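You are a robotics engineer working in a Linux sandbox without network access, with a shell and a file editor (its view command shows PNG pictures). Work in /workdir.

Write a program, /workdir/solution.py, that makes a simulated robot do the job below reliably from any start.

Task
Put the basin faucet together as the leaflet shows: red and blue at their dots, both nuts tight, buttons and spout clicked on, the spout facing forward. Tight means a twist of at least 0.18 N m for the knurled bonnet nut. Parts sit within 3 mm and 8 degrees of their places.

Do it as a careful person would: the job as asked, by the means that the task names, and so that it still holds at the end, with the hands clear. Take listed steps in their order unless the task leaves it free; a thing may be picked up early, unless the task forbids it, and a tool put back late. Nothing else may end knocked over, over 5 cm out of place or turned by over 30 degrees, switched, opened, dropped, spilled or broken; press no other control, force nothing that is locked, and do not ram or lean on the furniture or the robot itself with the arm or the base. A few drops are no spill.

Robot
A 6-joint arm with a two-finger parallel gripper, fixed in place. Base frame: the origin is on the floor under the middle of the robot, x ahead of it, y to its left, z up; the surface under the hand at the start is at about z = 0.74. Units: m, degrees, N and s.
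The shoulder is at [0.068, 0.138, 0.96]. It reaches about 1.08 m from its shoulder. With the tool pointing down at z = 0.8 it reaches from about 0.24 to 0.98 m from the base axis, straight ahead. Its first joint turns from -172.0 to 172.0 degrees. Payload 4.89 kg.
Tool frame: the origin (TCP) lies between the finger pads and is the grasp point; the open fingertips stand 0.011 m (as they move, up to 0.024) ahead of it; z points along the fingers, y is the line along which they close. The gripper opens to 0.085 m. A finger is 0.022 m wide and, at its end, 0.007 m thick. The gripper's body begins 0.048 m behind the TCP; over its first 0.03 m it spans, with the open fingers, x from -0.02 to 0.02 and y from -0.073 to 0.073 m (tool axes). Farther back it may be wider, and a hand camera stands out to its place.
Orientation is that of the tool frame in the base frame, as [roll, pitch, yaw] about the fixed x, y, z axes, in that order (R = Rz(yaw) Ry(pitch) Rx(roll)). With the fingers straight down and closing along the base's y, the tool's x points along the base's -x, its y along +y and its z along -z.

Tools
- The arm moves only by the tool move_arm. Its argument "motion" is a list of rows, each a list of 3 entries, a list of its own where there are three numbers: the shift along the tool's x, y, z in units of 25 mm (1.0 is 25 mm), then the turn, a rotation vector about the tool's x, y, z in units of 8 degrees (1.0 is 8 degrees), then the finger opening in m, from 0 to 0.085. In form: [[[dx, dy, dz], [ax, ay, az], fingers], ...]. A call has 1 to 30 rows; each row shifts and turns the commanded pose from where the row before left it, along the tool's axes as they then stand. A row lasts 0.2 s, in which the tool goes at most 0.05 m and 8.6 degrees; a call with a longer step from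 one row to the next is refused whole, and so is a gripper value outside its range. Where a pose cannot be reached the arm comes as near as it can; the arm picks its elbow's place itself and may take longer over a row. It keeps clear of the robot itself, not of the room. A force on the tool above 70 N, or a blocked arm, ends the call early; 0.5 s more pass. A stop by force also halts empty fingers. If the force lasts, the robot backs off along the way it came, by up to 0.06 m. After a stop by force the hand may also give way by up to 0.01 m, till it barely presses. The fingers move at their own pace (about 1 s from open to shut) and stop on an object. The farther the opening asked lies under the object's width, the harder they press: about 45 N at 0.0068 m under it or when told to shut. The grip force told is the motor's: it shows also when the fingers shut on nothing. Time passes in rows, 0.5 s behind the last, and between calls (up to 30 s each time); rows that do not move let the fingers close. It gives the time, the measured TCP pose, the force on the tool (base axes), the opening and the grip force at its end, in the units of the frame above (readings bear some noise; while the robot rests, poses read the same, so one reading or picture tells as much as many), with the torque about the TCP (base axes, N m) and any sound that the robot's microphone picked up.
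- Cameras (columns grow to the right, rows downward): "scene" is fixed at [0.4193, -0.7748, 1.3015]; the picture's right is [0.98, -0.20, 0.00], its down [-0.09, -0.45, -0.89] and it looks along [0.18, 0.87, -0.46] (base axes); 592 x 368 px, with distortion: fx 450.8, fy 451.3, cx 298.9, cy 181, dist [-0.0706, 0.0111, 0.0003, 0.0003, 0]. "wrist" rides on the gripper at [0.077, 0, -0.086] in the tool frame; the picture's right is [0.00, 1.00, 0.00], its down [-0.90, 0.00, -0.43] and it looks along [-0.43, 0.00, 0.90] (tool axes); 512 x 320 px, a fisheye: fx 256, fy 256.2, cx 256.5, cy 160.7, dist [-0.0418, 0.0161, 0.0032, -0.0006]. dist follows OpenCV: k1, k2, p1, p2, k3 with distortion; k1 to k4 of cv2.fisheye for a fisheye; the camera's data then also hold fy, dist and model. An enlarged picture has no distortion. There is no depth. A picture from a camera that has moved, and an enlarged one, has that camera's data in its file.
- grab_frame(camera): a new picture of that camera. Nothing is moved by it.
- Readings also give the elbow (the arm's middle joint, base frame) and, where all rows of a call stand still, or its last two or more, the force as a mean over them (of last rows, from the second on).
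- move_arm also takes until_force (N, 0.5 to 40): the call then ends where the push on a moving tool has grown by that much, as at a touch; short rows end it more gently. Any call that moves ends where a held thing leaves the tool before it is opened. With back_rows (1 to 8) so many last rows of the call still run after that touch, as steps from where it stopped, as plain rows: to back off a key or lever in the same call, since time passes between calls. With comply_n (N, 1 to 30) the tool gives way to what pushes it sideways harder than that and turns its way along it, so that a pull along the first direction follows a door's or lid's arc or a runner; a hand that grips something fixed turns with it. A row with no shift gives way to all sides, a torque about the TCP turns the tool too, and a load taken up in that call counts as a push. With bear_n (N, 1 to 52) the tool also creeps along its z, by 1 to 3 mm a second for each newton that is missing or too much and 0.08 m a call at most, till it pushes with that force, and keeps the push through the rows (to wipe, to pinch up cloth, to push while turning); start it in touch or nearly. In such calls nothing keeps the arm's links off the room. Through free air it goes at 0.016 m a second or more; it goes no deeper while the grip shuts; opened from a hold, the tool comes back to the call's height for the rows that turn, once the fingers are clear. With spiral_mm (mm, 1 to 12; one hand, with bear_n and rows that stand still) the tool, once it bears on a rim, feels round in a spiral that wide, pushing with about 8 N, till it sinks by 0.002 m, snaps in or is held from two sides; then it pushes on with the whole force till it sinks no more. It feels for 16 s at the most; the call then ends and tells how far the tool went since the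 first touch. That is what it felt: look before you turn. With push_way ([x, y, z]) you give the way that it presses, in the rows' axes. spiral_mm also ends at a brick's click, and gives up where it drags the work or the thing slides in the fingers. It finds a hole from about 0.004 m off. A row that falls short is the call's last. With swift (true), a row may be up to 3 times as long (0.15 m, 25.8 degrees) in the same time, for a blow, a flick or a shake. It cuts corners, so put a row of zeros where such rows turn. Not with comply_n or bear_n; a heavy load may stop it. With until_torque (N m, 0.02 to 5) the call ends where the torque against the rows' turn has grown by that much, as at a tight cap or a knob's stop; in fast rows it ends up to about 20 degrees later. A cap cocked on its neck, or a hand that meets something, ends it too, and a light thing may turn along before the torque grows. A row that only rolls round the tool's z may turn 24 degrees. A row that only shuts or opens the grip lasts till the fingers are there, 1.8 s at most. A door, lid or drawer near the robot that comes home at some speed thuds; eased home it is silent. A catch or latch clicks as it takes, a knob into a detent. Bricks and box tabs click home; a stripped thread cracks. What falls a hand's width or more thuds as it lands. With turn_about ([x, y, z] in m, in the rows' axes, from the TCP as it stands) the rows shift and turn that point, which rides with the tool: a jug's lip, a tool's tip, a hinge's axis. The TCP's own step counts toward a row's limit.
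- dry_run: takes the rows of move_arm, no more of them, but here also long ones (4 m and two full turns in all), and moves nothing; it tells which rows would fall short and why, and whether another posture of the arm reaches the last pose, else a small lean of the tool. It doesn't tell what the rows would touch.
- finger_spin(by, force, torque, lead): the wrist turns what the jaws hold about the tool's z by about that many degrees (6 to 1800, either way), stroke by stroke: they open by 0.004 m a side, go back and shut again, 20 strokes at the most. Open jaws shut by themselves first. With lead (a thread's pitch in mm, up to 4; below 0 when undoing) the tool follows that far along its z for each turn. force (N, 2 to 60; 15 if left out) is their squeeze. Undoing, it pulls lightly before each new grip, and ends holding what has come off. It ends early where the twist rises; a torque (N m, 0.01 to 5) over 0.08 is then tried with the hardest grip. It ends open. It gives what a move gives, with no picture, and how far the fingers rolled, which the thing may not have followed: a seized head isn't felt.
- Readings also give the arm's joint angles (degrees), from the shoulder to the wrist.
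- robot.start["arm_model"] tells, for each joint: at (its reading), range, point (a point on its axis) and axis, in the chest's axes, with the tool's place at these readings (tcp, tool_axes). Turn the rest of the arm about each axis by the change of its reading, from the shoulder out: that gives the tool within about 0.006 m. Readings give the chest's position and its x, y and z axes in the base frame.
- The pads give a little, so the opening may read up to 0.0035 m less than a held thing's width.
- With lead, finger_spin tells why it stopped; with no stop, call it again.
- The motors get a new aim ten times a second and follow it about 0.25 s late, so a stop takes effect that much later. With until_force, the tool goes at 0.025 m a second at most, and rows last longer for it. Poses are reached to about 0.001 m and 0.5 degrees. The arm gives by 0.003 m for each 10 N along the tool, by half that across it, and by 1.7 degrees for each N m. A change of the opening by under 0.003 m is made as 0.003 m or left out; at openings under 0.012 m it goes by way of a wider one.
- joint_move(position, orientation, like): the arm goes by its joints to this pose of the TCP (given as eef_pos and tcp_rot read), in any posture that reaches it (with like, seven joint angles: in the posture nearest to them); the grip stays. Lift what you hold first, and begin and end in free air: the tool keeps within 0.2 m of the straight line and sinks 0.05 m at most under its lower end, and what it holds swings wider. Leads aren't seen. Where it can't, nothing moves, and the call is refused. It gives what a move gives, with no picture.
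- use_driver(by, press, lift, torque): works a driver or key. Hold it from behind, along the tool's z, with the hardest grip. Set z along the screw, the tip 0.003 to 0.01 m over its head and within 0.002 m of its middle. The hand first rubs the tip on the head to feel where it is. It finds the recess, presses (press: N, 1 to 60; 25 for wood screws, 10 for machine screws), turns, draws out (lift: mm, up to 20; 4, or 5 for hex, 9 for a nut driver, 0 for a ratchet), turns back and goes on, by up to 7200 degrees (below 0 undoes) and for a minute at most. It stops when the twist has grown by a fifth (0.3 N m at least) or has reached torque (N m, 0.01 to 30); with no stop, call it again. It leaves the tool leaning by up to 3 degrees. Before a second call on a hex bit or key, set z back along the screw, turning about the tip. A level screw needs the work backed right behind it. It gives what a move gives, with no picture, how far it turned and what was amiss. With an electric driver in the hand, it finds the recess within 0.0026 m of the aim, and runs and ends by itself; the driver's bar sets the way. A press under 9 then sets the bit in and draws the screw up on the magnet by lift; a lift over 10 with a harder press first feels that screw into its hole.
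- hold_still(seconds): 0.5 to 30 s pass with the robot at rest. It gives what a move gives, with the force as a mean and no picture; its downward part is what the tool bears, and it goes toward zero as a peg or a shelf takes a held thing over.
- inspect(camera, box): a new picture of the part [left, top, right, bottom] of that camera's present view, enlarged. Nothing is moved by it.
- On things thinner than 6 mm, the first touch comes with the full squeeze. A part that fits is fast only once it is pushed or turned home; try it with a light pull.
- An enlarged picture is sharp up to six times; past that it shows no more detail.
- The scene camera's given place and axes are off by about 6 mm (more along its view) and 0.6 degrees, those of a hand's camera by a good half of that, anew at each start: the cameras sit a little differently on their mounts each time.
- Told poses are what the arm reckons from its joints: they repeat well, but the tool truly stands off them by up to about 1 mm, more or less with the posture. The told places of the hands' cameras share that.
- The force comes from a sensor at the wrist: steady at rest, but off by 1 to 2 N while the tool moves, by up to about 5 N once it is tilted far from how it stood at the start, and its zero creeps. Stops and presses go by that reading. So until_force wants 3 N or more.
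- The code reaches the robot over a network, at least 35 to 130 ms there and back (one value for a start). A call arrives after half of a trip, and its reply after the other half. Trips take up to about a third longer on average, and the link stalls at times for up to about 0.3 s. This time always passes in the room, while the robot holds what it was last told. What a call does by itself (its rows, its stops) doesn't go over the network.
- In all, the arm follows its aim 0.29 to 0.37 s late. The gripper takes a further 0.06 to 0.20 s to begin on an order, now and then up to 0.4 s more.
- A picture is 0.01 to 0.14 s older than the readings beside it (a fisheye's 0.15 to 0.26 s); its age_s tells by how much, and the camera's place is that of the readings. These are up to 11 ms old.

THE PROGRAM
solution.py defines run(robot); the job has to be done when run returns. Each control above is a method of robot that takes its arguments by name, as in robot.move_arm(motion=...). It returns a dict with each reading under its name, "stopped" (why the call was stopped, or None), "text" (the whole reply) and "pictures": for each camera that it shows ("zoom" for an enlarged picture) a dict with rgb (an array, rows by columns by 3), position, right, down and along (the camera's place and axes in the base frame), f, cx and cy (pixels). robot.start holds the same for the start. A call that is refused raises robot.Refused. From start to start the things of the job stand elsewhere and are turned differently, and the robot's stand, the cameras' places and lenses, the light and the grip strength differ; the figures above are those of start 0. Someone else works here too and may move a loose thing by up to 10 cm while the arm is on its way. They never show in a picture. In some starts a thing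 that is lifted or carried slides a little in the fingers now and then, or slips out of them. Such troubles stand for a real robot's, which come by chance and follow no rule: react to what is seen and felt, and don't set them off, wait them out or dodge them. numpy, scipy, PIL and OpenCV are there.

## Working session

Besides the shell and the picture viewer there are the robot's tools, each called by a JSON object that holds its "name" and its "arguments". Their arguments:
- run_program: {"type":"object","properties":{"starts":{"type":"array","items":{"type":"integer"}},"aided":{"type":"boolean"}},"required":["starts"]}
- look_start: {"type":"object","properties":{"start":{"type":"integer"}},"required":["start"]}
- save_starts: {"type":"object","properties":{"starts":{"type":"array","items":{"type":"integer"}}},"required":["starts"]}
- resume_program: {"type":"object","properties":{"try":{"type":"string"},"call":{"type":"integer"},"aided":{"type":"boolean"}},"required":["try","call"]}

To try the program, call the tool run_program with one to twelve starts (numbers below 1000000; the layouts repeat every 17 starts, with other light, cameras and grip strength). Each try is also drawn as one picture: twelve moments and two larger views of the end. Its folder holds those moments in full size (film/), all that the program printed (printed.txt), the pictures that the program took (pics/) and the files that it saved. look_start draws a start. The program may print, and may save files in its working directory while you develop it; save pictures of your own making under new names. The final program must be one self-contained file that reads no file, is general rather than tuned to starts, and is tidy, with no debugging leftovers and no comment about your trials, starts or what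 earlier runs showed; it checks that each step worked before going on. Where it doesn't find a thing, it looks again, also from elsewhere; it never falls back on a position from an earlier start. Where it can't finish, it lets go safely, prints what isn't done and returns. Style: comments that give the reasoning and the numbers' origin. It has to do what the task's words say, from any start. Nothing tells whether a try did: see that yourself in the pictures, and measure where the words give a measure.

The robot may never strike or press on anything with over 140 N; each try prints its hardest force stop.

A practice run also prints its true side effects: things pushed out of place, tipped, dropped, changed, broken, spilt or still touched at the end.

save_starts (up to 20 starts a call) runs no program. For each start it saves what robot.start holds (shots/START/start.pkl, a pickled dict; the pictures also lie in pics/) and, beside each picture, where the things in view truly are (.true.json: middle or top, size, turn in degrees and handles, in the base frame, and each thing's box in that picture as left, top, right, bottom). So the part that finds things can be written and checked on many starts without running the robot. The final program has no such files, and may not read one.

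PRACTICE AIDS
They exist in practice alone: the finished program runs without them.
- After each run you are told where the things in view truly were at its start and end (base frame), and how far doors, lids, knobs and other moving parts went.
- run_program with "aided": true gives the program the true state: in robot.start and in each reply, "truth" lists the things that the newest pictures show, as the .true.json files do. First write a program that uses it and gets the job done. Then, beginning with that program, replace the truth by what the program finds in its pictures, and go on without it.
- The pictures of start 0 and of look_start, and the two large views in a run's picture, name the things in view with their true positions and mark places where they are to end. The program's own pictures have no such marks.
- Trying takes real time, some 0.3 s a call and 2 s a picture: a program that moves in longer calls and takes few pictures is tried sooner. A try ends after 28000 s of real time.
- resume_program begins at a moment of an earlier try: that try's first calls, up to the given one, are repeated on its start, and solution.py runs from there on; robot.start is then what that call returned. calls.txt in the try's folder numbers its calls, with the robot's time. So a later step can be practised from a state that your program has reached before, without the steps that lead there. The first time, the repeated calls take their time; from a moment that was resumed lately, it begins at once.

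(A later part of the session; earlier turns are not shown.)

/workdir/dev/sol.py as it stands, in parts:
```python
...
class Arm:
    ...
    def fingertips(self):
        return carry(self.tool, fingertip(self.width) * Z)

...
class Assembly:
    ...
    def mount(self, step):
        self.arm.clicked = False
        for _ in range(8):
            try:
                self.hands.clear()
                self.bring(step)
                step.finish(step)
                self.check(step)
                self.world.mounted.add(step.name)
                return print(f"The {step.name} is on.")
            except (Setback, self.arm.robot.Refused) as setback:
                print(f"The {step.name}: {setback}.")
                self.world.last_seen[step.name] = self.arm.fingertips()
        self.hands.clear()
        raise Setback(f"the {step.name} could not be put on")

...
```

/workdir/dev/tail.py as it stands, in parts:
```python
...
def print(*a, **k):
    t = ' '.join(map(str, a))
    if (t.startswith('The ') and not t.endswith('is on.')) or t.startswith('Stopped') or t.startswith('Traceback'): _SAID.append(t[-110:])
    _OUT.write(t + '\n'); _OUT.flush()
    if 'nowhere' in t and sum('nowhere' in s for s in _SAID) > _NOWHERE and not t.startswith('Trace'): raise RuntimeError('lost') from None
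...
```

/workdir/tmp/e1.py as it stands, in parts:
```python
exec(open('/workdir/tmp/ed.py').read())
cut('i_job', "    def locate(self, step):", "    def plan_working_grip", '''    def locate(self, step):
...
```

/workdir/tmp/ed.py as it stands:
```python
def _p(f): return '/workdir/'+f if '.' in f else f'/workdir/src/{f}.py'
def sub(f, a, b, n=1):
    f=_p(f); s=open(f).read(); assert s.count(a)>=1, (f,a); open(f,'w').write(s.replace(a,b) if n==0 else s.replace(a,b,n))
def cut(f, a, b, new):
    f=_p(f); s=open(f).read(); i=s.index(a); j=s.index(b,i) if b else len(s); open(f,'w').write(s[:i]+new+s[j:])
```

```bash
cd /workdir && cat src/e_arm.py src/f_world.py
```

```text
# ----------------------------------------------------------------- the arm

DOWN = pose(np.diag([-1.0, 1, -1]))  # the tool's attitude with the fingers straight down
WIDE_OPEN = 0.085
MID_REACH = 0.62  # half way between the nearest and the farthest that the arm reaches on the table


def tool_attitude(yaw, lean=0):
    """With yaw along the arm the camera is on the robot's side; lean tips the fingers toward it."""
    return turn(Z, yaw) @ DOWN @ turn(Y, lean)


def blend(start, end, share):
    """The pose that lies so far along the straight way between two."""
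    swivel = untwist(inverse(start) @ end) * [0, 0, 0, share, share, share]
    return shift(share * (end - start)[:3, 3]) @ start @ twist(swivel)


def paced(way, step):
    """Poses along way(0..1), so close that each is one row of move_arm."""
    count = 1
    while True:
        poses = [way(share) for share in np.linspace(0, 1, count + 1)]
        moves = np.array([untwist(inverse(a) @ b) for a, b in zip(poses, poses[1:])])
        excess = (np.linalg.norm(moves.reshape(-1, 2, 3), axis=2) / [step, np.radians(8)]).max()
        if excess <= 1:
            return poses[1:]
        count = int(count * excess) + 1


def straight(start, end, step):
    return paced(functools.partial(blend, start, end), step)


class Kinematics:
    """The arm's postures with the elbow up, from the lengths in the robot's own model."""

    def __init__(self, start):
        model = start["arm_model"]
        points, axes, tcp = (np.array(model[key]) for key in ("point", "axis", "tcp"))
        across, ahead = unit(axes[1]), np.array(model["tool_axes"][2])
        self.shoulder = start["chest position"] + points[0]
        self.upper, self.fore = np.linalg.norm(np.cross(np.diff(points[2:5], axis=0), across), axis=1)
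        self.hand = (tcp - points[5]) @ ahead
        wrist = tcp - self.hand * ahead
        self.offset, self.neck = (wrist - points[0]) @ across, (points[4] - wrist) @ unit(axes[5])
        # Swung far left or folded tight, the arm would meet the robot's body; stretched, it is singular.
        self.ranges = np.delete(model["range"], 2, axis=0)
        self.ranges[0, 1], self.ranges[2], self.ranges[4] = 124, (8, 152), (20, 160)

    def solve(self, tool, spare=4):
        """The joint angles, with spare degrees to their stops, and points along forearm and wrist; or None."""
        x, ahead = tool[:3, 0], tool[:3, 2]
        wrist = tool[:3, 3] - self.hand * ahead - self.shoulder
        if np.hypot(*wrist[:2]) < 2 * self.offset:
            return None
        pan = np.arctan2(wrist[1], wrist[0]) - np.arcsin(self.offset / np.hypot(*wrist[:2]))
        out, across = np.array([[np.cos(pan), np.sin(pan), 0], [-np.sin(pan), np.cos(pan), 0]])
        neck = unit(np.cross(across, ahead))
        knuckle = wrist + self.neck * neck
        reach, height = knuckle @ out, knuckle[2]
        cosine = (reach ** 2 + height ** 2 - self.upper ** 2 - self.fore ** 2) / (2 * self.upper * self.fore)
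        if abs(cosine) > 1:
            return None
        bend = np.arccos(cosine)
        lift = np.arctan2(reach, height) - np.arctan2(self.fore * np.sin(bend), self.upper + self.fore * cosine)
        angles = np.degrees([pan, lift, bend, lift + bend - np.arctan2(neck[2], -neck @ out),
                             np.arccos(ahead @ across), np.arctan2(np.cross(neck, x) @ ahead, neck @ x)])
        # The farther left the arm swings, the less it may lean back toward the body, as dry_run tells.
        if ((angles - spare < self.ranges[:, 0]).any() or (angles + spare > self.ranges[:, 1]).any()
                or angles[1] - spare < np.interp(angles[0], (70, 124), (-14, 8))):
            return None
        elbow = self.upper * (np.sin(lift) * out + np.cos(lift) * Z)
        chain = [elbow, knuckle - self.offset * across, knuckle, wrist]
        return angles, self.shoulder + np.vstack([np.linspace(a, b, 6) for a, b in zip(chain, chain[1:])])

    @staticmethod
    def attitude(angles):
        pan, lift, bend, pitch, swivel, roll = angles
        return turn(Z, pan) @ turn(Y, lift + bend - pitch) @ turn(X, 90 - swivel) @ DOWN @ turn(Z, roll)

    def polar(self, point):
        """A point's distance from the first joint's axis, its bearing from there and its height."""
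        return np.array([np.hypot(*(point - self.shoulder)[:2]), heading(point - self.shoulder), point[2]])

    def point(self, radius, bearing, height):
        return np.r_[self.shoulder[:2], height] + radius * turn(Z, bearing)[:3, 0]


class Arm:
    """The robot's controls in terms of poses.

    The rows of move_arm add up on a commanded pose that is never told, and the
    tool sticks up to 0.6 mm and 0.3 degrees off it. So that pose, the aim, is
    tracked here and corrected by the readings with a Kalman filter.
    """

    def __init__(self, robot):
        self.robot, self.kinematics = robot, Kinematics(robot.start)
        self.opening = WIDE_OPEN
        self.held = None  # the part in the fingers, as a body in the tool frame
        self.clicked = False  # whether a click has been heard since this was last cleared
        self.note(robot.start, resync=True)
        self.fisheye = robot.start["pictures"]["wrist"]
        self.camera = inverse(self.tool) @ camera_pose(self.fisheye)

    def note(self, reply, resync=False):
        self.reply, self.width = reply, reply["grip_width"]
        self.force = np.array(reply["ft_force"])
        self.clicked |= any(word in str(reply.get("heard")) for word in ("snap", "click"))
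        self.tool = pose(Rotation.from_euler("xyz", reply["tcp_rot"], degrees=True).as_matrix(), reply["eef_pos"])
        if resync:
            self.aim, self.doubt = self.tool, np.diag(np.repeat([1 * MM, 0.006], 3) ** 2)

    def angles(self):
        return np.delete(self.reply["joint angles"], 2)

    def correct_aim(self, travelled):
        # An error in the aim's turn becomes one of position as the tool travels.
        growth = np.eye(6)
        growth[:3, 3:] = np.cross(travelled, np.eye(3))
        self.doubt = growth @ self.doubt @ growth.T + np.diag(np.repeat([0.1 * MM, 0.0003], 3) ** 2)
        surprise = np.r_[(self.tool - self.aim)[:3, 3], untwist(self.tool @ inverse(self.aim))[3:]]
        # Over 2 mm or 1 degree is more than sticking explains: the aim has been lost.
        self.doubt += np.diag(surprise ** 2 * (abs(surprise) > np.repeat([2 * MM, 0.017], 3)))
        gain = self.doubt @ np.linalg.inv(self.doubt + np.diag(np.repeat([0.5 * MM, 0.004], 3) ** 2))
        change = gain @ surprise
        self.aim = pose((twist(change) @ self.aim)[:3, :3], self.aim[:3, 3] + change[:3])
        self.doubt -= gain @ self.doubt

    def follow(self, poses, steer=True, **options):
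        """Go through the poses, one a row. Returns why the robot stopped early, or None."""
        while poses:
            # A correction of the aim may have made the first step too long for one row.
            poses = straight(self.aim, poses[0], 0.045) + poses[1:]
            stretch = [self.aim, *poses[:30]]
            moves = [untwist(inverse(a) @ b) for a, b in zip(stretch, stretch[1:])]
            rows = [[(move[:3] / 0.025).tolist(), (np.degrees(move[3:]) / 8).tolist(), float(self.opening)]
                    for move in moves]
            reply = self.robot.move_arm(motion=rows, **options)
            self.aim, bearing = stretch[-1], "bear_n" in options
            stopped = reply["stopped"] or "out of reach" in reply["text"] and "a place is out of reach"
            self.note(reply, resync=bool(stopped) or bearing)
            if not stopped:
                poses = poses[30:]
                if steer and not bearing:
                    self.correct_aim((stretch[-1] - stretch[0])[:3, 3])
            elif "left the tool" in stopped and self.held:
                self.held = None
                raise Setback("it slipped out of the fingers")
            elif "left the tool" in stopped and not bearing:
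                # Fingers that have only pushed a part are told of its leaving too; they go on.
                poses = poses[np.argmin([abs(place - self.aim).sum() for place in poses[:30]]):]
            elif "out of reach" in stopped:
                raise Setback(stopped)
            else:
                return stopped
        return None

    def move(self, poses):
        """Go through free air; a stop there is a setback."""
        if stopped := self.follow(poses):
            raise Setback(stopped)

    def feel(self, target, force, step=4 * MM):
        """Go straight toward the target till something pushes back so hard. Tells whether it did.

        The stop comes a row and a half late, which adds 5 N for each mm of step.
        """
        return bool(self.follow(straight(self.aim, target, step), steer=False, until_force=force))

    def bear(self, force, poses=None, **options):
        """Push straight down with that force, for two seconds or while going through the poses."""
        self.follow(poses or [self.aim] * 10, bear_n=force, push_way=(-self.aim[2, :3]).tolist(), **options)

    def unload(self):
        """Back the aim out of what is pressed; the arm gives 3 mm for each 10 N, half that sideways."""
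        self.follow([shift(self.force * [0.15, 0.15, 0.3] * MM) @ self.aim], steer=False)
        self.note(self.reply, resync=True)

    def fingertips(self):
        return carry(self.tool, fingertip(self.width) * Z)

    def grip(self, opening):
        self.opening = opening
        self.follow([self.aim], steer=False)

    def picture(self, point=None, size=None):
        """An enlarged picture, size wide at that point; without a point, the widest square one."""
        box = [96, 0, 416, 320]
        if point is not None:
            local = carry(inverse(self.tool @ self.camera), point)
            tilt = np.radians(angle(local, Z))
            bent = tilt * np.polyval([*self.fisheye["dist"][::-1], 1], tilt ** 2)
            middle = [self.fisheye["cx"], self.fisheye["cy"]] + self.fisheye["f"] * bent * unit(local[:2])
            # A box of 64 pixels is enlarged a little past the six times at which it stays sharp.
            half = np.clip(self.fisheye["f"] * size / 2 / np.linalg.norm(local), 32, 160)
            middle = np.clip(middle, half, [512 - half, 320 - half])
            box = np.r_[middle - half, middle + half].astype(int).tolist()
        # Pictures are up to 0.26 s older than the readings, so the arm has to be at rest.
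        self.note(self.robot.hold_still(seconds=0.5))
        return self.robot.inspect(camera="wrist", box=box)["pictures"]["zoom"]


# ------------------------------------------------- what stands where

class Table:
    """A map of the work surface: where it is bare, and how high the clutter behind it may stand."""

    def __init__(self, views, centre):
        self.grid = square(np.r_[centre[:2], TABLE], 0.85)
        seen = np.any([view.paint_at(self.grid) & GREEN for view in views], 0)
        self.bare = cv2.morphologyEx(np.uint8(seen), cv2.MORPH_OPEN, disc(0.02)) > 0
        wide = cv2.findNonZero(cv2.morphologyEx(np.uint8(self.bare), cv2.MORPH_OPEN, disc(0.06)))
        if wide is None:
            raise Setback("no table in sight")
        self.top = cv2.fillConvexPoly(np.uint8(self.bare * 0), cv2.convexHull(wide), 1) > 0
        self.rise = np.zeros(self.bare.shape)

    def at(self, layer, points):
        cells = ((points - self.grid[0, 0])[..., :2] / CELL + 0.5).astype(int).clip(0, len(layer) - 1)
        return layer[cells[..., 1], cells[..., 0]]

    def mark_clutter(self, base, known):
        """What is neither bare, nor known, nor as small as a part is the leaflet, a box or the wall."""
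        strange = np.uint8(~self.bare & ~footprint(known, self.grid, 0.025))
        clutter = cv2.morphologyEx(strange, cv2.MORPH_OPEN, disc(0.07))
        self.top &= cv2.dilate(clutter, disc(0.02)) == 0
        # The leaflet leans back at some 55 degrees and is 0.27 m high, like the tallest of the rest.
        back = base.pose[:3, 1]
        behind = (clutter > 0) & ((self.grid - base.middle()) @ back > 0)
        depth = np.cumprod([self.at(behind, self.grid - way * back) for way in np.arange(0, 0.17, CELL)], 0).sum(0)
        self.rise = np.minimum(depth * CELL * np.tan(np.radians(62)), 0.3)

    def gap(self, points):
        """How high the points stand over the table and the clutter."""
        return points[..., 2] - TABLE - self.at(self.rise, points)


class Room:
    """The things that the arm has to keep clear of, as a cloud of points over the table's map."""

    AMPLE = 0.03  # more room than this isn't told apart

    def __init__(self, kinematics, table, bodies):
        self.kinematics, self.table = kinematics, table
        self.points = np.vstack([body.skin() for body in bodies] + [[0, 0, 0]])
        self.tree = cKDTree(self.points, balanced_tree=False)

    def gap(self, points):
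        return (self.table.gap(points) if self.table else points[..., 2] - TABLE).min()

    def distance(self, body):
        """From a body to the nearest thing."""
        local = carry(inverse(body.pose), self.points)
        low, high = body.shape.corners.min(0) - self.AMPLE, body.shape.corners.max(0) + self.AMPLE
        near = local[((local > low) & (local < high)).all(1)]
        return body.shape.distance(near).min(initial=self.AMPLE)

    def clearance(self, tool, width, spare=4):
        """The least room round hand and forearm at a pose; below 0 where they touch or don't reach."""
        posture = self.kinematics.solve(tool, spare)
        hand = Body(gripper(width), tool)
        corners = carry(tool, hand.shape.corners)
        # The fingers alone may come close to the table.
        if posture is None or self.gap(corners[:FINGER_CORNERS]) < 0.5 * MM:
            return -1
        # Forearm and wrist are under 0.055 m in radius.
        links = min(self.tree.query(posture[1], distance_upper_bound=0.1)[0].min(), self.gap(posture[1])) - 0.055
        least = min(links, self.gap(corners[FINGER_CORNERS:]))
        return least if least < 0 else min(least, self.distance(hand))

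    def top_near(self, places):
        """The height of the tallest thing within 0.14 m of these places, to allow for one that was moved."""
        apart = cKDTree(places[:, :2]).query(self.points[:, :2], distance_upper_bound=0.14)[0]
        return self.points[np.isfinite(apart), 2].max(initial=TABLE)


class World:
    """The things by name, as last seen. Parts that are in the hand or lost have no entry."""

    def __init__(self, kinematics):
        self.kinematics, self.table, self.things, self.mounted = kinematics, None, {}, set()
        self.last_seen = {}  # where to begin the search for a lost part

    def others(self, *names):
        return [body for name, body in self.things.items() if name not in names]

    def room(self, *without):
        return Room(self.kinematics, self.table, self.others(*without))

    def free_spot(self, name, near):
        """A place for a part with bare table all round, well within reach and not far from near."""
        table = self.table
        free = table.top & ~footprint(self.others(name), table.grid, 0.01)
        space = cv2.distanceTransform(np.uint8(free), cv2.DIST_L2, 5) * CELL
        reach = np.linalg.norm((table.grid - self.kinematics.shoulder)[..., :2], axis=-1)
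        away = np.linalg.norm(table.grid - near, axis=-1)
        score = np.minimum(space, 0.12) - np.maximum(abs(reach - MID_REACH) - 0.12, 0) - 0.04 * away
        return table.grid[np.unravel_index(score.argmax(), score.shape)]
```

```bash
cd /workdir && cat src/g_scout.py; cat dev/tail.py dev/mk.sh dev/x_deck.py
```

```text
def travel(arm, room, target):
    """Rise, swing round the first joint over the things on the way, and come down to the target."""
    kinematics, width = arm.kinematics, round(max(arm.opening, arm.width), 3)
    posture = kinematics.solve(target, 0)
    if posture is None:
        raise Setback("a place is out of reach")
    # Turning as the joints would keeps the wrist off its stops, whichever way round that is.
    first, last = np.clip(arm.angles(), *(kinematics.ranges + [1, -1]).T), posture[0]
    ends = np.array([kinematics.polar(arm.aim[:3, 3]), kinematics.polar(target[:3, 3])])

    def swing(ends, share):
        return (shift(kinematics.point(*(ends[0] + share * (ends[1] - ends[0]))))
                @ kinematics.attitude(first + share * (last - first)))

    shares = np.linspace(0, 1, 15)
    direct = np.array([swing(ends, share) for share in shares])
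    corners = np.vstack([gripper(width).corners] + ([carry(arm.held.pose, arm.held.shape.corners)] if arm.held else []))
    level = room.top_near(direct[:, :3, 3]) + 0.025 - (direct[:, 2, :3] @ corners.T).min()
    for higher, inward in sorted(itertools.product((0, 0.05, 0.1, 0.18), (0, 0.03, 0.07, 0.12, 0.2)), key=sum):
        # The arm is freest in the middle of its reach.
        aloft = ends + np.clip(MID_REACH - ends[:, :1], -inward, inward) * X
        way = functools.partial(swing, np.maximum(aloft, [0, -np.inf, level + higher]))
        if all(room.clearance(way(share), width, spare=0) > 0.012 for share in shares):
            step = 0.025 if arm.held else 0.04
            # The arm lags and cuts corners, so it rests for a row at each.
            return arm.move([*straight(arm.aim, way(0), step), way(0), *paced(way, step), way(1),
                             *straight(way(1), target, 0.025)])
    raise Setback("no clear way for the arm")


# ------------------------------------------------------------ looking about

class Scout:
    """Takes the camera round and keeps the world's picture of the things up to date."""

    def __init__(self, arm, world):
        self.arm, self.world, self.lens = arm, world, None

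    def view(self, point=None, size=None):
        return View(self.arm.picture(point, size), self.lens, self.arm.tool, round(self.arm.width, 3))

    def survey(self, radius, lean, bearings):
        """Wide views from an arc 0.33 m over the table, which is above all that stands on it."""
        arm, shots = self.arm, []
        arm.opening = WIDE_OPEN
        for bearing in bearings:
            # On the far left the arm has to keep farther out.
            tools = [shift(arm.kinematics.point(radius + more, bearing, TABLE + 0.33)) @ tool_attitude(bearing, lean)
                     for more in (0, 0.04, 0.08, 0.12)]
            with contextlib.suppress(Setback):  # the views overlap, so one may be missed
                travel(arm, self.world.room(), next(filter(arm.kinematics.solve, tools), tools[0]))
                shots.append((arm.picture(), arm.tool))
        if not shots:
            raise Setback("the camera can't be brought over the table")
        self.lens = self.lens or Lens(table_colour([picture for picture, _ in shots]))
        return [View(picture, self.lens, tool, WIDE_OPEN) for picture, tool in shots]

    def survey_far(self):
        """The back of the table, from those places of an outer arc that lie over it."""
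        kinematics, table = self.arm.kinematics, self.world.table
        bearings = kinematics.polar(self.world.things["base"].middle())[1] + np.arange(54, -55, -18)
        return self.survey(0.72, -12, [bearing for bearing in bearings
                                       if table.at(table.top, kinematics.point(0.72, bearing, TABLE))])

    def look_round(self, point, size, count, hidden_by=()):
        """Close-ups of a point from directions as different as the arm and the room allow."""
        arm, room = self.arm, self.world.room()
        arm.opening, options = WIDE_OPEN, []
        for yaw, lean in itertools.product(range(0, 360, 15), range(-20, 61, 10)):
            attitude = tool_attitude(yaw, lean)
            # The hand stays above the standing spout, the tallest of the things that may not be known yet.
            for distance in (0.3, 0.36):
                tool = shift(point - carry(attitude @ arm.camera, distance * Z)) @ attitude
                if carry(tool, gripper(WIDE_OPEN).corners)[:, 2].min() > TABLE + 0.145:
                    if room.clearance(tool, WIDE_OPEN) > 0.025:
                        options.append((tool, (tool @ arm.camera)[:3, 2], arm.kinematics.solve(tool)[0][5]))
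                    break
        # What stands within 0.02 m of the point is its seat, which hides a part only partly.
        options = [o for o in options
                   if first_hit(hidden_by, point - 0.3 * o[1], o[1][None], 4 * MM)[0] > 0.28] or options
        # Views 45 degrees apart place a point well enough; past that, the least turning of the wrist decides.
        roll = arm.angles()[5]
        chosen = sorted(options, key=lambda o: angle(o[1], -Z) + 0.1 * abs(o[2] - roll))[:1]
        while len(chosen) < min(count, len(options)):
            chosen.append(max(options, key=lambda o: min(45 if count < 4 else 90, *(angle(o[1], c[1]) for c in chosen))
                              - 0.05 * abs(o[2] - roll)))
        views = []
        for tool, _, _ in sorted(chosen, key=lambda o: o[2] * np.sign(-roll)):
            with contextlib.suppress(Setback):  # the other views will do
                travel(arm, room, tool)
                views.append(self.view(point, size))
        if not views:
            raise Setback("the camera can't be brought there")
        return views

    def find_base(self):
        """Find the base and, on it, how the camera sits on the hand. Returns the wide views taken."""
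        # The scene camera is set up to look at the work, so the search starts where its axis meets the table.
        scene = camera_pose(self.arm.robot.start["pictures"]["scene"])
        focus = scene[:3, 3] + scene[:3, 2] * (TABLE - scene[2, 3]) / scene[2, 2]
        bearing, views = self.arm.kinematics.polar(focus)[1], []
        for radius, offsets in ((0.48, np.arange(-54, 55, 18)), (0.6, np.arange(63, -64, -18))):
            views += self.survey(radius, 0, bearing + offsets)
            table = Table(views, focus)
            score, base = base_guess(views, table)
            if score < LIKELY:
                continue
            table.mark_clutter(base, [base])
            self.world.table, self.world.things["base"] = table, base
            close = self.look_round(base.middle(), 0.28, 7)
            base = calibrate(close + best_views(views, base.middle()), base)
            if quality(close, base, []) > LIKELY:
                self.world.things["base"] = base
                return views
        raise Setback("the faucet's base is not to be seen")

    def open_up(self):
        """Find the base, map the table and take stock of the kit."""
        world = self.world
        views = self.find_base()
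        views += self.survey_far()
        world.table = Table(views, world.things["base"].middle())
        self.search(views, "rest")
        world.table.mark_clutter(world.things["base"], world.others())
        # The spout is hard to see against the leaflet and is the worst obstacle, so it gets more views.
        world.last_seen["spout"] = world.things.get("rest", world.things["base"]).middle()
        views += self.look_round(world.last_seen["spout"], 0.4, 5)
        doubtful = self.search_all(views, KIT)
        for name in doubtful:
            with contextlib.suppress(Setback):  # it is sought again when its turn comes
                self.locate(name)

    def search_all(self, views, names, radius=np.inf):
        """Seek these things and return those that remain in doubt.

        One piece of chrome is easily taken for another. So the clear finds come
        first: they explain patches that the others might be drawn to.
        """
        for least in (SURE, FAINT):
            missing = [name for name in names if name not in self.world.things]
            scores = {name: self.search(views, name, least, radius)
                      for name in missing if name != "spout" or least < SURE}
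        return [name for name, score in scores.items() if score < (SURE if name == "spout" else LIKELY)]

    def likely_spots(self, views, name, radius):
        """Patches of a part's paint that the other things leave unexplained."""
        world, table, part = self.world, self.world.table, KIT[name]
        reach = np.linalg.norm((table.grid - world.kinematics.shoulder)[..., :2], axis=-1)
        near = np.linalg.norm((table.grid - world.last_seen.get(name, table.grid))[..., :2], axis=-1) < radius
        free = near & table.top & (reach < 1.15) & ~footprint(world.others(name), table.grid, 0.002)
        spots = patches(views, table.grid + min(1.5 * part.middle[2], 0.04) * Z, part.mark, part.size, free, 4)
        if name in world.last_seen:
            # Fallen, it lies lower and its chrome may mirror anything.
            paint = GREY | WOOD | BRASS | BLACK if part.mark == GREY else part.mark
            low = patches(views, table.grid + part.size / 3 * Z, paint, part.size, free, 4)
            spots += [spot for spot in low if all(np.linalg.norm((spot - other)[:2]) > 0.01 for other in spots)]
            near &= ~footprint(world.others(name, "base", "rest"), table.grid, 0)
            for stand in (body for body in world.others() if body.shape in DECKS):
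                spots += patches(views, table.grid + (DECKS[stand.shape] + part.size / 4) * Z, part.mark, part.size,
                                 near & footprint([stand], table.grid, 0), 4)
        return spots

    def search(self, views, name, least=FAINT, radius=np.inf):
        """Seek a thing in these views, and note it if its quality is the least asked.

        One that has been seen before may have fallen; it is sought within radius of where it was.
        """
        world, table, fallen = self.world, self.world.table, name in self.world.last_seen
        others, part, rest = world.others(), KIT.get(name), world.things.get("rest")
        if name == "rest":
            found = [find_rest(views, table, others)]
        elif part is SPOUT:
            found = [find_spout(views, table, world.last_seen[name], others, 1)]
        else:
            found = [find_part(views, part, self.likely_spots(views, name, radius), others, fallen)]
        if part is ROD and rest:
            found.append(refit(views, [Body(ROD, rest.pose @ shift(np.r_[HOLDER, 12] * MM))], others))
        if part in (COVER, HANDLE) and fallen and best_of(found)[0] < SURE:
            found.append(find_on_plate(views, part, world.things["base"], others))
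        score, body = best_of(found)
        if score > least:
            world.things[name] = body
        return score

    def confirm(self, name):
        """Look closely at a part where it is thought to be, and place it exactly. Tells whether it is there."""
        world = self.world
        body, others = world.things[name], world.others(name)
        part, middle = body.shape, body.middle()
        if part is SPOUT:
            views = self.look_round(middle, 0.24, 6)
            # Its two ends look so much alike that even a good fit may have them swapped.
            found = best_of([best_fit(views, [body], others, ANY_WAY, 6 * MM),
                             find_spout(views, world.table, middle, others, 10)])
        else:
            views = self.look_round(middle, 2 * part.radius + 0.04, 2, others)
            found = refit(views, spun(body), others, 4 * MM)
            if found[0] < max(SURE, credible(part)) or not upright(found[1]) or ends_swapped(views, found[1], others):
                views += self.look_round(middle, 2 * part.radius + 0.04, 4, others)
                body = best_of([refit(views, [found[1]], others), find_part(views, part, [middle], others, True)])[1]
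                found = refit(views, spun(flipped(body) if ends_swapped(views, body, others) else body), others)
        there = found[0] > credible(part)
        if there:
            world.things[name] = found[1]
        return there

    def locate(self, name):
        """Seek a part where it was, then round about there, then all over the table. Tells whether it was found."""
        world = self.world
        if name in world.things:
            world.last_seen[name] = world.things[name].middle()
            if self.confirm(name):
                return True
        base = world.things["base"].middle()
        last_seen = world.last_seen.setdefault(name, base)
        for attempt in range(3):
            world.things.pop(name, None)
            if attempt == 1:
                bearing = self.arm.kinematics.polar(base)[1]
                views = self.survey(0.48, 0, bearing + np.arange(-54, 55, 18)) + self.survey_far()
            else:
                views = self.look_round(np.r_[last_seen[:2], TABLE + 0.02], 0.24 if attempt else 0.36, 5)
            self.search_all(views, [*self.forget_moved(views), name], np.inf if attempt == 1 else 0.2)
            if name in world.things and self.confirm(name):
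                return True
        world.things.pop(name, None)
        return False

    def forget_moved(self, views):
        """Drop the loose things that these views no longer show at their places, and return their names."""
        world, moved = self.world, []
        for name, body in world.things.items():
            near = best_views(views, body.middle())
            if name != "base" and name not in world.mounted and len(near) > 2:
                moved += [name] * bool(refit(near, [body], world.others(name))[0] < FAINT)
        world.last_seen.update((name, world.things.pop(name).middle()) for name in moved)
        return moved


# ---- development tail
import pickle, time, traceback, os
np.set_printoptions(precision=2, suppress=True, linewidth=200)
_LOG, _TRUTH, _CTX, _JOB, _CALLS = [], {}, [], [], [0]
_NAMES = {id(v): k.split()[-1] for k, v in KIT.items()} | {id(BASE): 'base', id(REST): 'rest'}
def _fmt(x):
    if isinstance(x, Body):
        s = f"<{_NAMES.get(id(x.shape))} {(x.middle()-[0,0,TABLE])*1e3} up{x.pose[2,2]:.2f} yaw{heading(x.pose[:3,0]):.0f}"
        T = [t for n, L in _TRUTH.items() for t in L if {'cartridge':'cartridge','rod':'rod','rest':'rest','spout':'faucet spout'}.get(_NAMES.get(id(x.shape)), _NAMES.get(id(x.shape), '?')) in n]
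        if T: s += f" err{min((((carry(x.pose, np.array([0.0485, 0, 0.052])) if x.shape is SPOUT else x.middle())-t['centre'])*1e3 for t in T), key=np.linalg.norm).round(1)}"
        return s + ">"
    if isinstance(x, Plan): return f"Plan({x.cost:.2f} w{x.grip.opening} {'work' if x.grip.working else 'other'} {untwist(x.grip.pose)[:3]*1e3} z{x.grip.pose[:3,2]})"
    if isinstance(x, Step): return x.name
    if isinstance(x, (float, np.floating)): return f"{x:.3g}"
    if isinstance(x, tuple) and len(x) == 2: return f"({_fmt(x[0])},{_fmt(x[1])})"
    if isinstance(x, (str, bool, int, np.bool_)): return str(x)
    return ''
def _trace(owner, name, after=None, quiet=False):
    f = getattr(owner, name) if owner else globals()[name]
    def g(*a, **k):
        _CTX.append(name + ':' + ','.join(filter(None, map(_fmt, a)))[:40]); t0 = time.process_time(); n0 = len(_LOG)
        try: r = f(*a, **k)
        finally: label = _CTX.pop()
        arm = _JOB[0].arm
        if not quiet: print(f"{arm.reply['time_s']:6.1f} #{_CALLS[0]} p{len(_LOG)} {' '*len(_CTX)}{label} -> {_fmt(r)} {after(_JOB[0], *a) if after else ''}", flush=True)
        return r
    setattr(owner, name, g) if owner else globals().__setitem__(name, g)
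def _state(j, *a):
    arm = j.arm; s = f"F{arm.force} w{arm.width} g{arm.reply['finger_force']} {'CLICKED' * arm.clicked} {(arm.reply['stopped'] or '')[8:50]}"
    if arm.held and 'base' in j.world.things: s = f"held@{carry(inverse(j.world.things['base'].pose), (arm.tool @ arm.held.pose)[:3,3])*1e3} " + s
    else: s = f"tip {(arm.tool[2,3]-TABLE-fingertip(arm.width))*1e3:.1f} " + s
    return s
def _held(j, *a):
    h = j.arm.held
    return f"{untwist(h.pose)[:3]*1e3} axis{h.pose[:3,2]*57.3} {_fmt(h.at(j.arm.tool @ h.pose))}"
_trace(Scout, 'find_base', lambda j, *a: f"{untwist(j.world.things['base'].pose)[[0,1,5]]*[1e3,1e3,57.3]} mount {untwist(j.scout.lens.mount)*1e3}")
_trace(Scout, 'search', lambda j, s, v, n, *a: _fmt(j.world.things.get(n)))
_trace(Scout, 'confirm', lambda j, s, n: _fmt(j.world.things.get(n)))
_trace(Hands, 'plan'); _trace(Hands, 'close_on', _held); _trace(Hands, 'check_held', _held); _trace(Hands, 'set_aside'); _trace(Hands, 'let_go', quiet=True)
_trace(Arm, 'feel', _state); _trace(Arm, 'bear', _state); _trace(Arm, 'unload', _state)
for _n in ('refit', 'find_spout', 'base_guess'): _trace(None, _n, quiet=_n == 'refit')
_bf = best_fit
def best_fit(*a, **k):
    r = _bf(*a, **k)
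    c = [x.split(':')[0] for x in _CTX]
    if c and (c[-1] in ('close_on', 'inspect', 'check_held') or c[-2:] == ['confirm', 'refit']): print('            fit', c[-1], _fmt(r))
    return r
_trace(Assembly, 'inspect', lambda j, s, st, *a: f"{untwist(inverse(j.seat(st)) @ j.world.things[st.name].pose)*[1e3,1e3,1e3,57.3,57.3,57.3] if st.name in j.world.things else None}")
_trace(Assembly, 'screw_down', _state); _trace(Hands, 'clear', quiet=True)
_pic = Arm.picture
def _picture(self, *a):
    z = _pic(self, *a); j = _JOB[0]
    _LOG.append(dict(z, rgb=cv2.imencode('.png', z['rgb'], [cv2.IMWRITE_PNG_COMPRESSION, 3])[1], tool=self.tool, w=round(self.width, 3), ctx=list(_CTX), truth={k: list(v) for k, v in _TRUTH.items()}, t=self.reply['time_s'],
                     things={k: b.pose for k, b in j.world.things.items()}, held=self.held and self.held.pose, lens=j.scout.lens and (j.scout.lens.mount, j.scout.lens.green)))
    return z
Arm.picture = _picture
class _Robot:
    def __init__(s, r): s.r, s.start, s.Refused = r, r.start, r.Refused
    def __getattr__(s, n):
        def call(**k):
            r = getattr(s.r, n)(**k); _CALLS[0] += 1
            new = {}
            for t in r.get('truth') or []: new.setdefault(t['name'], []).append(t)
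            if n == 'inspect':
                for k_, L in new.items():
                    old = [o for o in _TRUTH.get(k_, []) if all(np.linalg.norm(np.subtract(o['centre'], t['centre'])) > 0.03 for t in L)]
                    _TRUTH[k_] = L + old[:3]
            if n == 'finger_spin': print('            spin', r['eef_pos'], r.get('fingers rolled'), r['stopped'], r.get('heard'))
            elif r.get('heard') or (r.get('stopped') and 'as much as was asked' not in r['stopped']): print('            !!', n, r.get('heard'), r['stopped'])
            return r
        return call
_mount = Assembly.mount
def _dump(self, name):
    w = self.world
    pickle.dump(dict(last_seen=dict(w.last_seen), things={k: b.pose for k, b in w.things.items()}, mounted=set(w.mounted), table={k: (v.astype(np.float32) if v.dtype == float else v) for k, v in w.table.__dict__.items()}, lens=(self.scout.lens.mount, self.scout.lens.green), start=self.arm.robot.start, call=_CALLS[0]),
                open(f"state_{name.replace(' ', '_')}.pkl", 'wb'))
def _mount2(self, step):
    _dump(self, step.name)
    print(f"==== {step.name} #{_CALLS[0]} cpu {time.process_time():.0f}")
    return _mount(self, step)
Assembly.mount = _mount2
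_init = Assembly.__init__
def _init2(self, robot): _JOB.append(self); _init(self, robot)
Assembly.__init__ = _init2
def _shape(n): return {'base': BASE, 'rest': REST}.get(n) or KIT[n]
def _load(j, S):
    w = j.world; w.things = {k: Body(_shape(k), p) for k, p in S['things'].items()}; w.mounted = S['mounted']; w.last_seen = S.get('last_seen', {})
    w.table = Table.__new__(Table); w.table.__dict__ = S['table']; j.scout.lens = Lens(S['lens'][1]); j.scout.lens.mount = S['lens'][0]
_run = run
import builtins
_SAID = []; _OUT = open('trace.txt', 'w')
def print(*a, **k):
    t = ' '.join(map(str, a))
    if (t.startswith('The ') and not t.endswith('is on.')) or t.startswith('Stopped') or t.startswith('Traceback'): _SAID.append(t[-110:])
    _OUT.write(t + '\n'); _OUT.flush()
    if 'nowhere' in t and sum('nowhere' in s for s in _SAID) > _NOWHERE and not t.startswith('Trace'): raise RuntimeError('lost') from None
_NOWHERE = 2
def run(robot):
    r = _Robot(robot)
    try:
        if not _STATE and not _HOOK: _run(r)
        else:
            S = pickle.load(open(_STATE, 'rb')) if _STATE else None
            j = Assembly.__new__(Assembly)
            if S:
                now = r.start; r.start = S['start']; j.__init__(r); j.arm.note(now, resync=True); j.arm.opening = min(j.arm.width, 0.085); _load(j, S); _CALLS[0] = S['call']
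            else: j.__init__(r); j.scout.open_up()
            if _HOOK: _HOOK(j)
            else:
                for step in j.steps():
                    if step.name not in j.world.mounted: j.mount(step)
    except Exception: print('Traceback ' + traceback.format_exc()[-1500:])
    for i in range(0, len(_LOG), 80): pickle.dump(_LOG[i:i+80], open(f'log{i//80}.pkl', 'wb'))
    builtins.print('; '.join(_SAID)[-600:])
    builtins.print(f"END mounted {len(_JOB[0].world.mounted)} t {_JOB[0].arm.reply['time_s']} calls {_CALLS[0]} pics {len(_LOG)} cpu {time.process_time():.0f}")
_HOOK = _STATE = None
#!/bin/bash
# mk.sh [extra.py] : dev build with tail
cd /workdir; python3 src/build.py; cat dev/sol.py dev/tail.py $1 > solution.py; python3 -m py_compile solution.py && python3 -m pyflakes dev/sol.py 2>/dev/null; wc -l dev/sol.py
def _HOOK(j):
    arm, w, h = j.arm, j.world, j.hands
    rnd = np.random.default_rng(int(abs(arm.robot.start['pictures']['wrist']['cx']*1e3)))
    steps = {s.name: s for s in j.steps()}
    for name in _DROPS:
        print(f"==== {name} #{_CALLS[0]} cpu {time.process_time():.0f}"); _dump(j, name)
        part = KIT[name]; base = w.things['base']
        try:
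            j.scout.locate(name)
            plan = upright(w.things[name]) and h.plan(name, working_grips(part), j.seats(steps[name]))
            if not plan: print('skip', name); continue
            h.close_on(name, plan.grip); h.lift(True)
            at = np.r_[rnd.uniform(-150, 150), rnd.uniform(-45, 45), 110]
            travel(arm, w.room(), h.over(pose(plan.goal[:3, :3], carry(base.pose, at * MM)), 0))
            arm.held = None; arm.grip(plan.grip.opening)
        except Setback as e:
            print('prep failed', name, e); at = np.zeros(3)
        w.last_seen[name] = arm.fingertips(); log = [str(at[:2].astype(int))]
        for k in range(5):
            try:
                h.clear(name)
                if not j.scout.locate(name): log.append('LOST'); break
                b = w.things[name]; log.append(f"{b.pose[2,2]:.1f}h{height_of(b.middle()):.0f}")
                if k and upright(b) and h.plan(name, working_grips(part), j.seats(steps[name])): log.append('ok'); break
                h.set_aside(name)
            except Setback as e:
                print('setback', name, e); log.append(str(e)[4:18]); w.last_seen[name] = arm.fingertips()
                if 'no way' in str(e): break
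        h.clear(name)
        print('The', name, *log)
    _SAID[:] = [s[4:] for s in _SAID]
_DROPS = ['hot cover', 'hot handle', 'hot nut', 'hot cartridge', 'hot button', 'cold cover', 'cold handle']
```

```bash
cd /workdir && cat > tmp/e.py <<'EOF'
exec(open('/workdir/tmp/ed.py').read())
sub('i_job', """                print(f"The {step.name}: {setback}.")
                self.world.last_seen[step.name] = self.arm.fingertips()
""", """                print(f"The {step.name}: {setback}.")
""")
EOF
python3 tmp/e.py; awk 'length>120' src/[a-z]_*.py; ls runs | tail -12; grep -n "====" runs/066_start331/trace.txt runs/066_start325/trace.txt; grep -n "^The " runs/066_start331/trace.txt runs/066_start325/trace.txt
```

```text
063_start315
063_start316
063_start317
063_start318
063_start319
064_start309
065_start309
065_start326
066_start325
066_start331
066_start335
066_start336
runs/066_start331/trace.txt:19:==== hot cover #79 cpu 113
runs/066_start331/trace.txt:111:==== hot handle #185 cpu 220
runs/066_start331/trace.txt:141:==== hot nut #245 cpu 281
runs/066_start331/trace.txt:397:==== hot cartridge #406 cpu 417
runs/066_start331/trace.txt:439:==== hot button #514 cpu 635
runs/066_start331/trace.txt:472:==== cold cover #589 cpu 646
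runs/066_start331/trace.txt:524:==== cold handle #726 cpu 874
runs/066_start325/trace.txt:18:==== hot cover #78 cpu 114
runs/066_start325/trace.txt:141:==== hot handle #243 cpu 344
runs/066_start325/trace.txt:171:==== hot nut #303 cpu 416
runs/066_start325/trace.txt:198:==== hot cartridge #355 cpu 476
runs/066_start325/trace.txt:263:==== hot button #405 cpu 576
runs/066_start325/trace.txt:294:==== cold cover #465 cpu 585
runs/066_start325/trace.txt:325:==== cold handle #525 cpu 624
runs/066_start331/trace.txt:110:The hot cover [-105   40] -1.0h20 0.0h22 1.0h20 ok
runs/066_start331/trace.txt:140:The hot handle [-118  -16] 1.0h8 1.0h8 ok
runs/066_start331/trace.txt:396:The hot nut [-93  13] 0.0h18 0.0h18 -0.0h18 0.0h18 e is no way to
runs/066_start331/trace.txt:438:The hot cartridge [-111   16] 0.0h10 1.0h30 ok
runs/066_start331/trace.txt:471:The hot button [0 0] 1.0h5 1.0h5 ok
runs/066_start331/trace.txt:523:The cold cover [141 -12] LOST
runs/066_start325/trace.txt:140:The hot cover [-105   40] -0.1h51 fingers did no -1.0h20 0.0h22 1.0h20 ok
runs/066_start325/trace.txt:170:The hot handle [-118  -16] 1.0h8 1.0h8 ok
runs/066_start325/trace.txt:197:The hot nut [-93  13] 1.0h8 1.0h8 ok
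runs/066_start325/trace.txt:262:The hot cartridge [-111   16] 0.0h10 e is no way to
runs/066_start325/trace.txt:293:The hot button [141 -12] 1.0h5 1.0h5 ok
runs/066_start325/trace.txt:324:The cold cover [-81  43] 1.0h20 1.0h20 ok
runs/066_start325/trace.txt:354:The cold handle [ 99 -15] 1.0h8 1.0h8 ok
```

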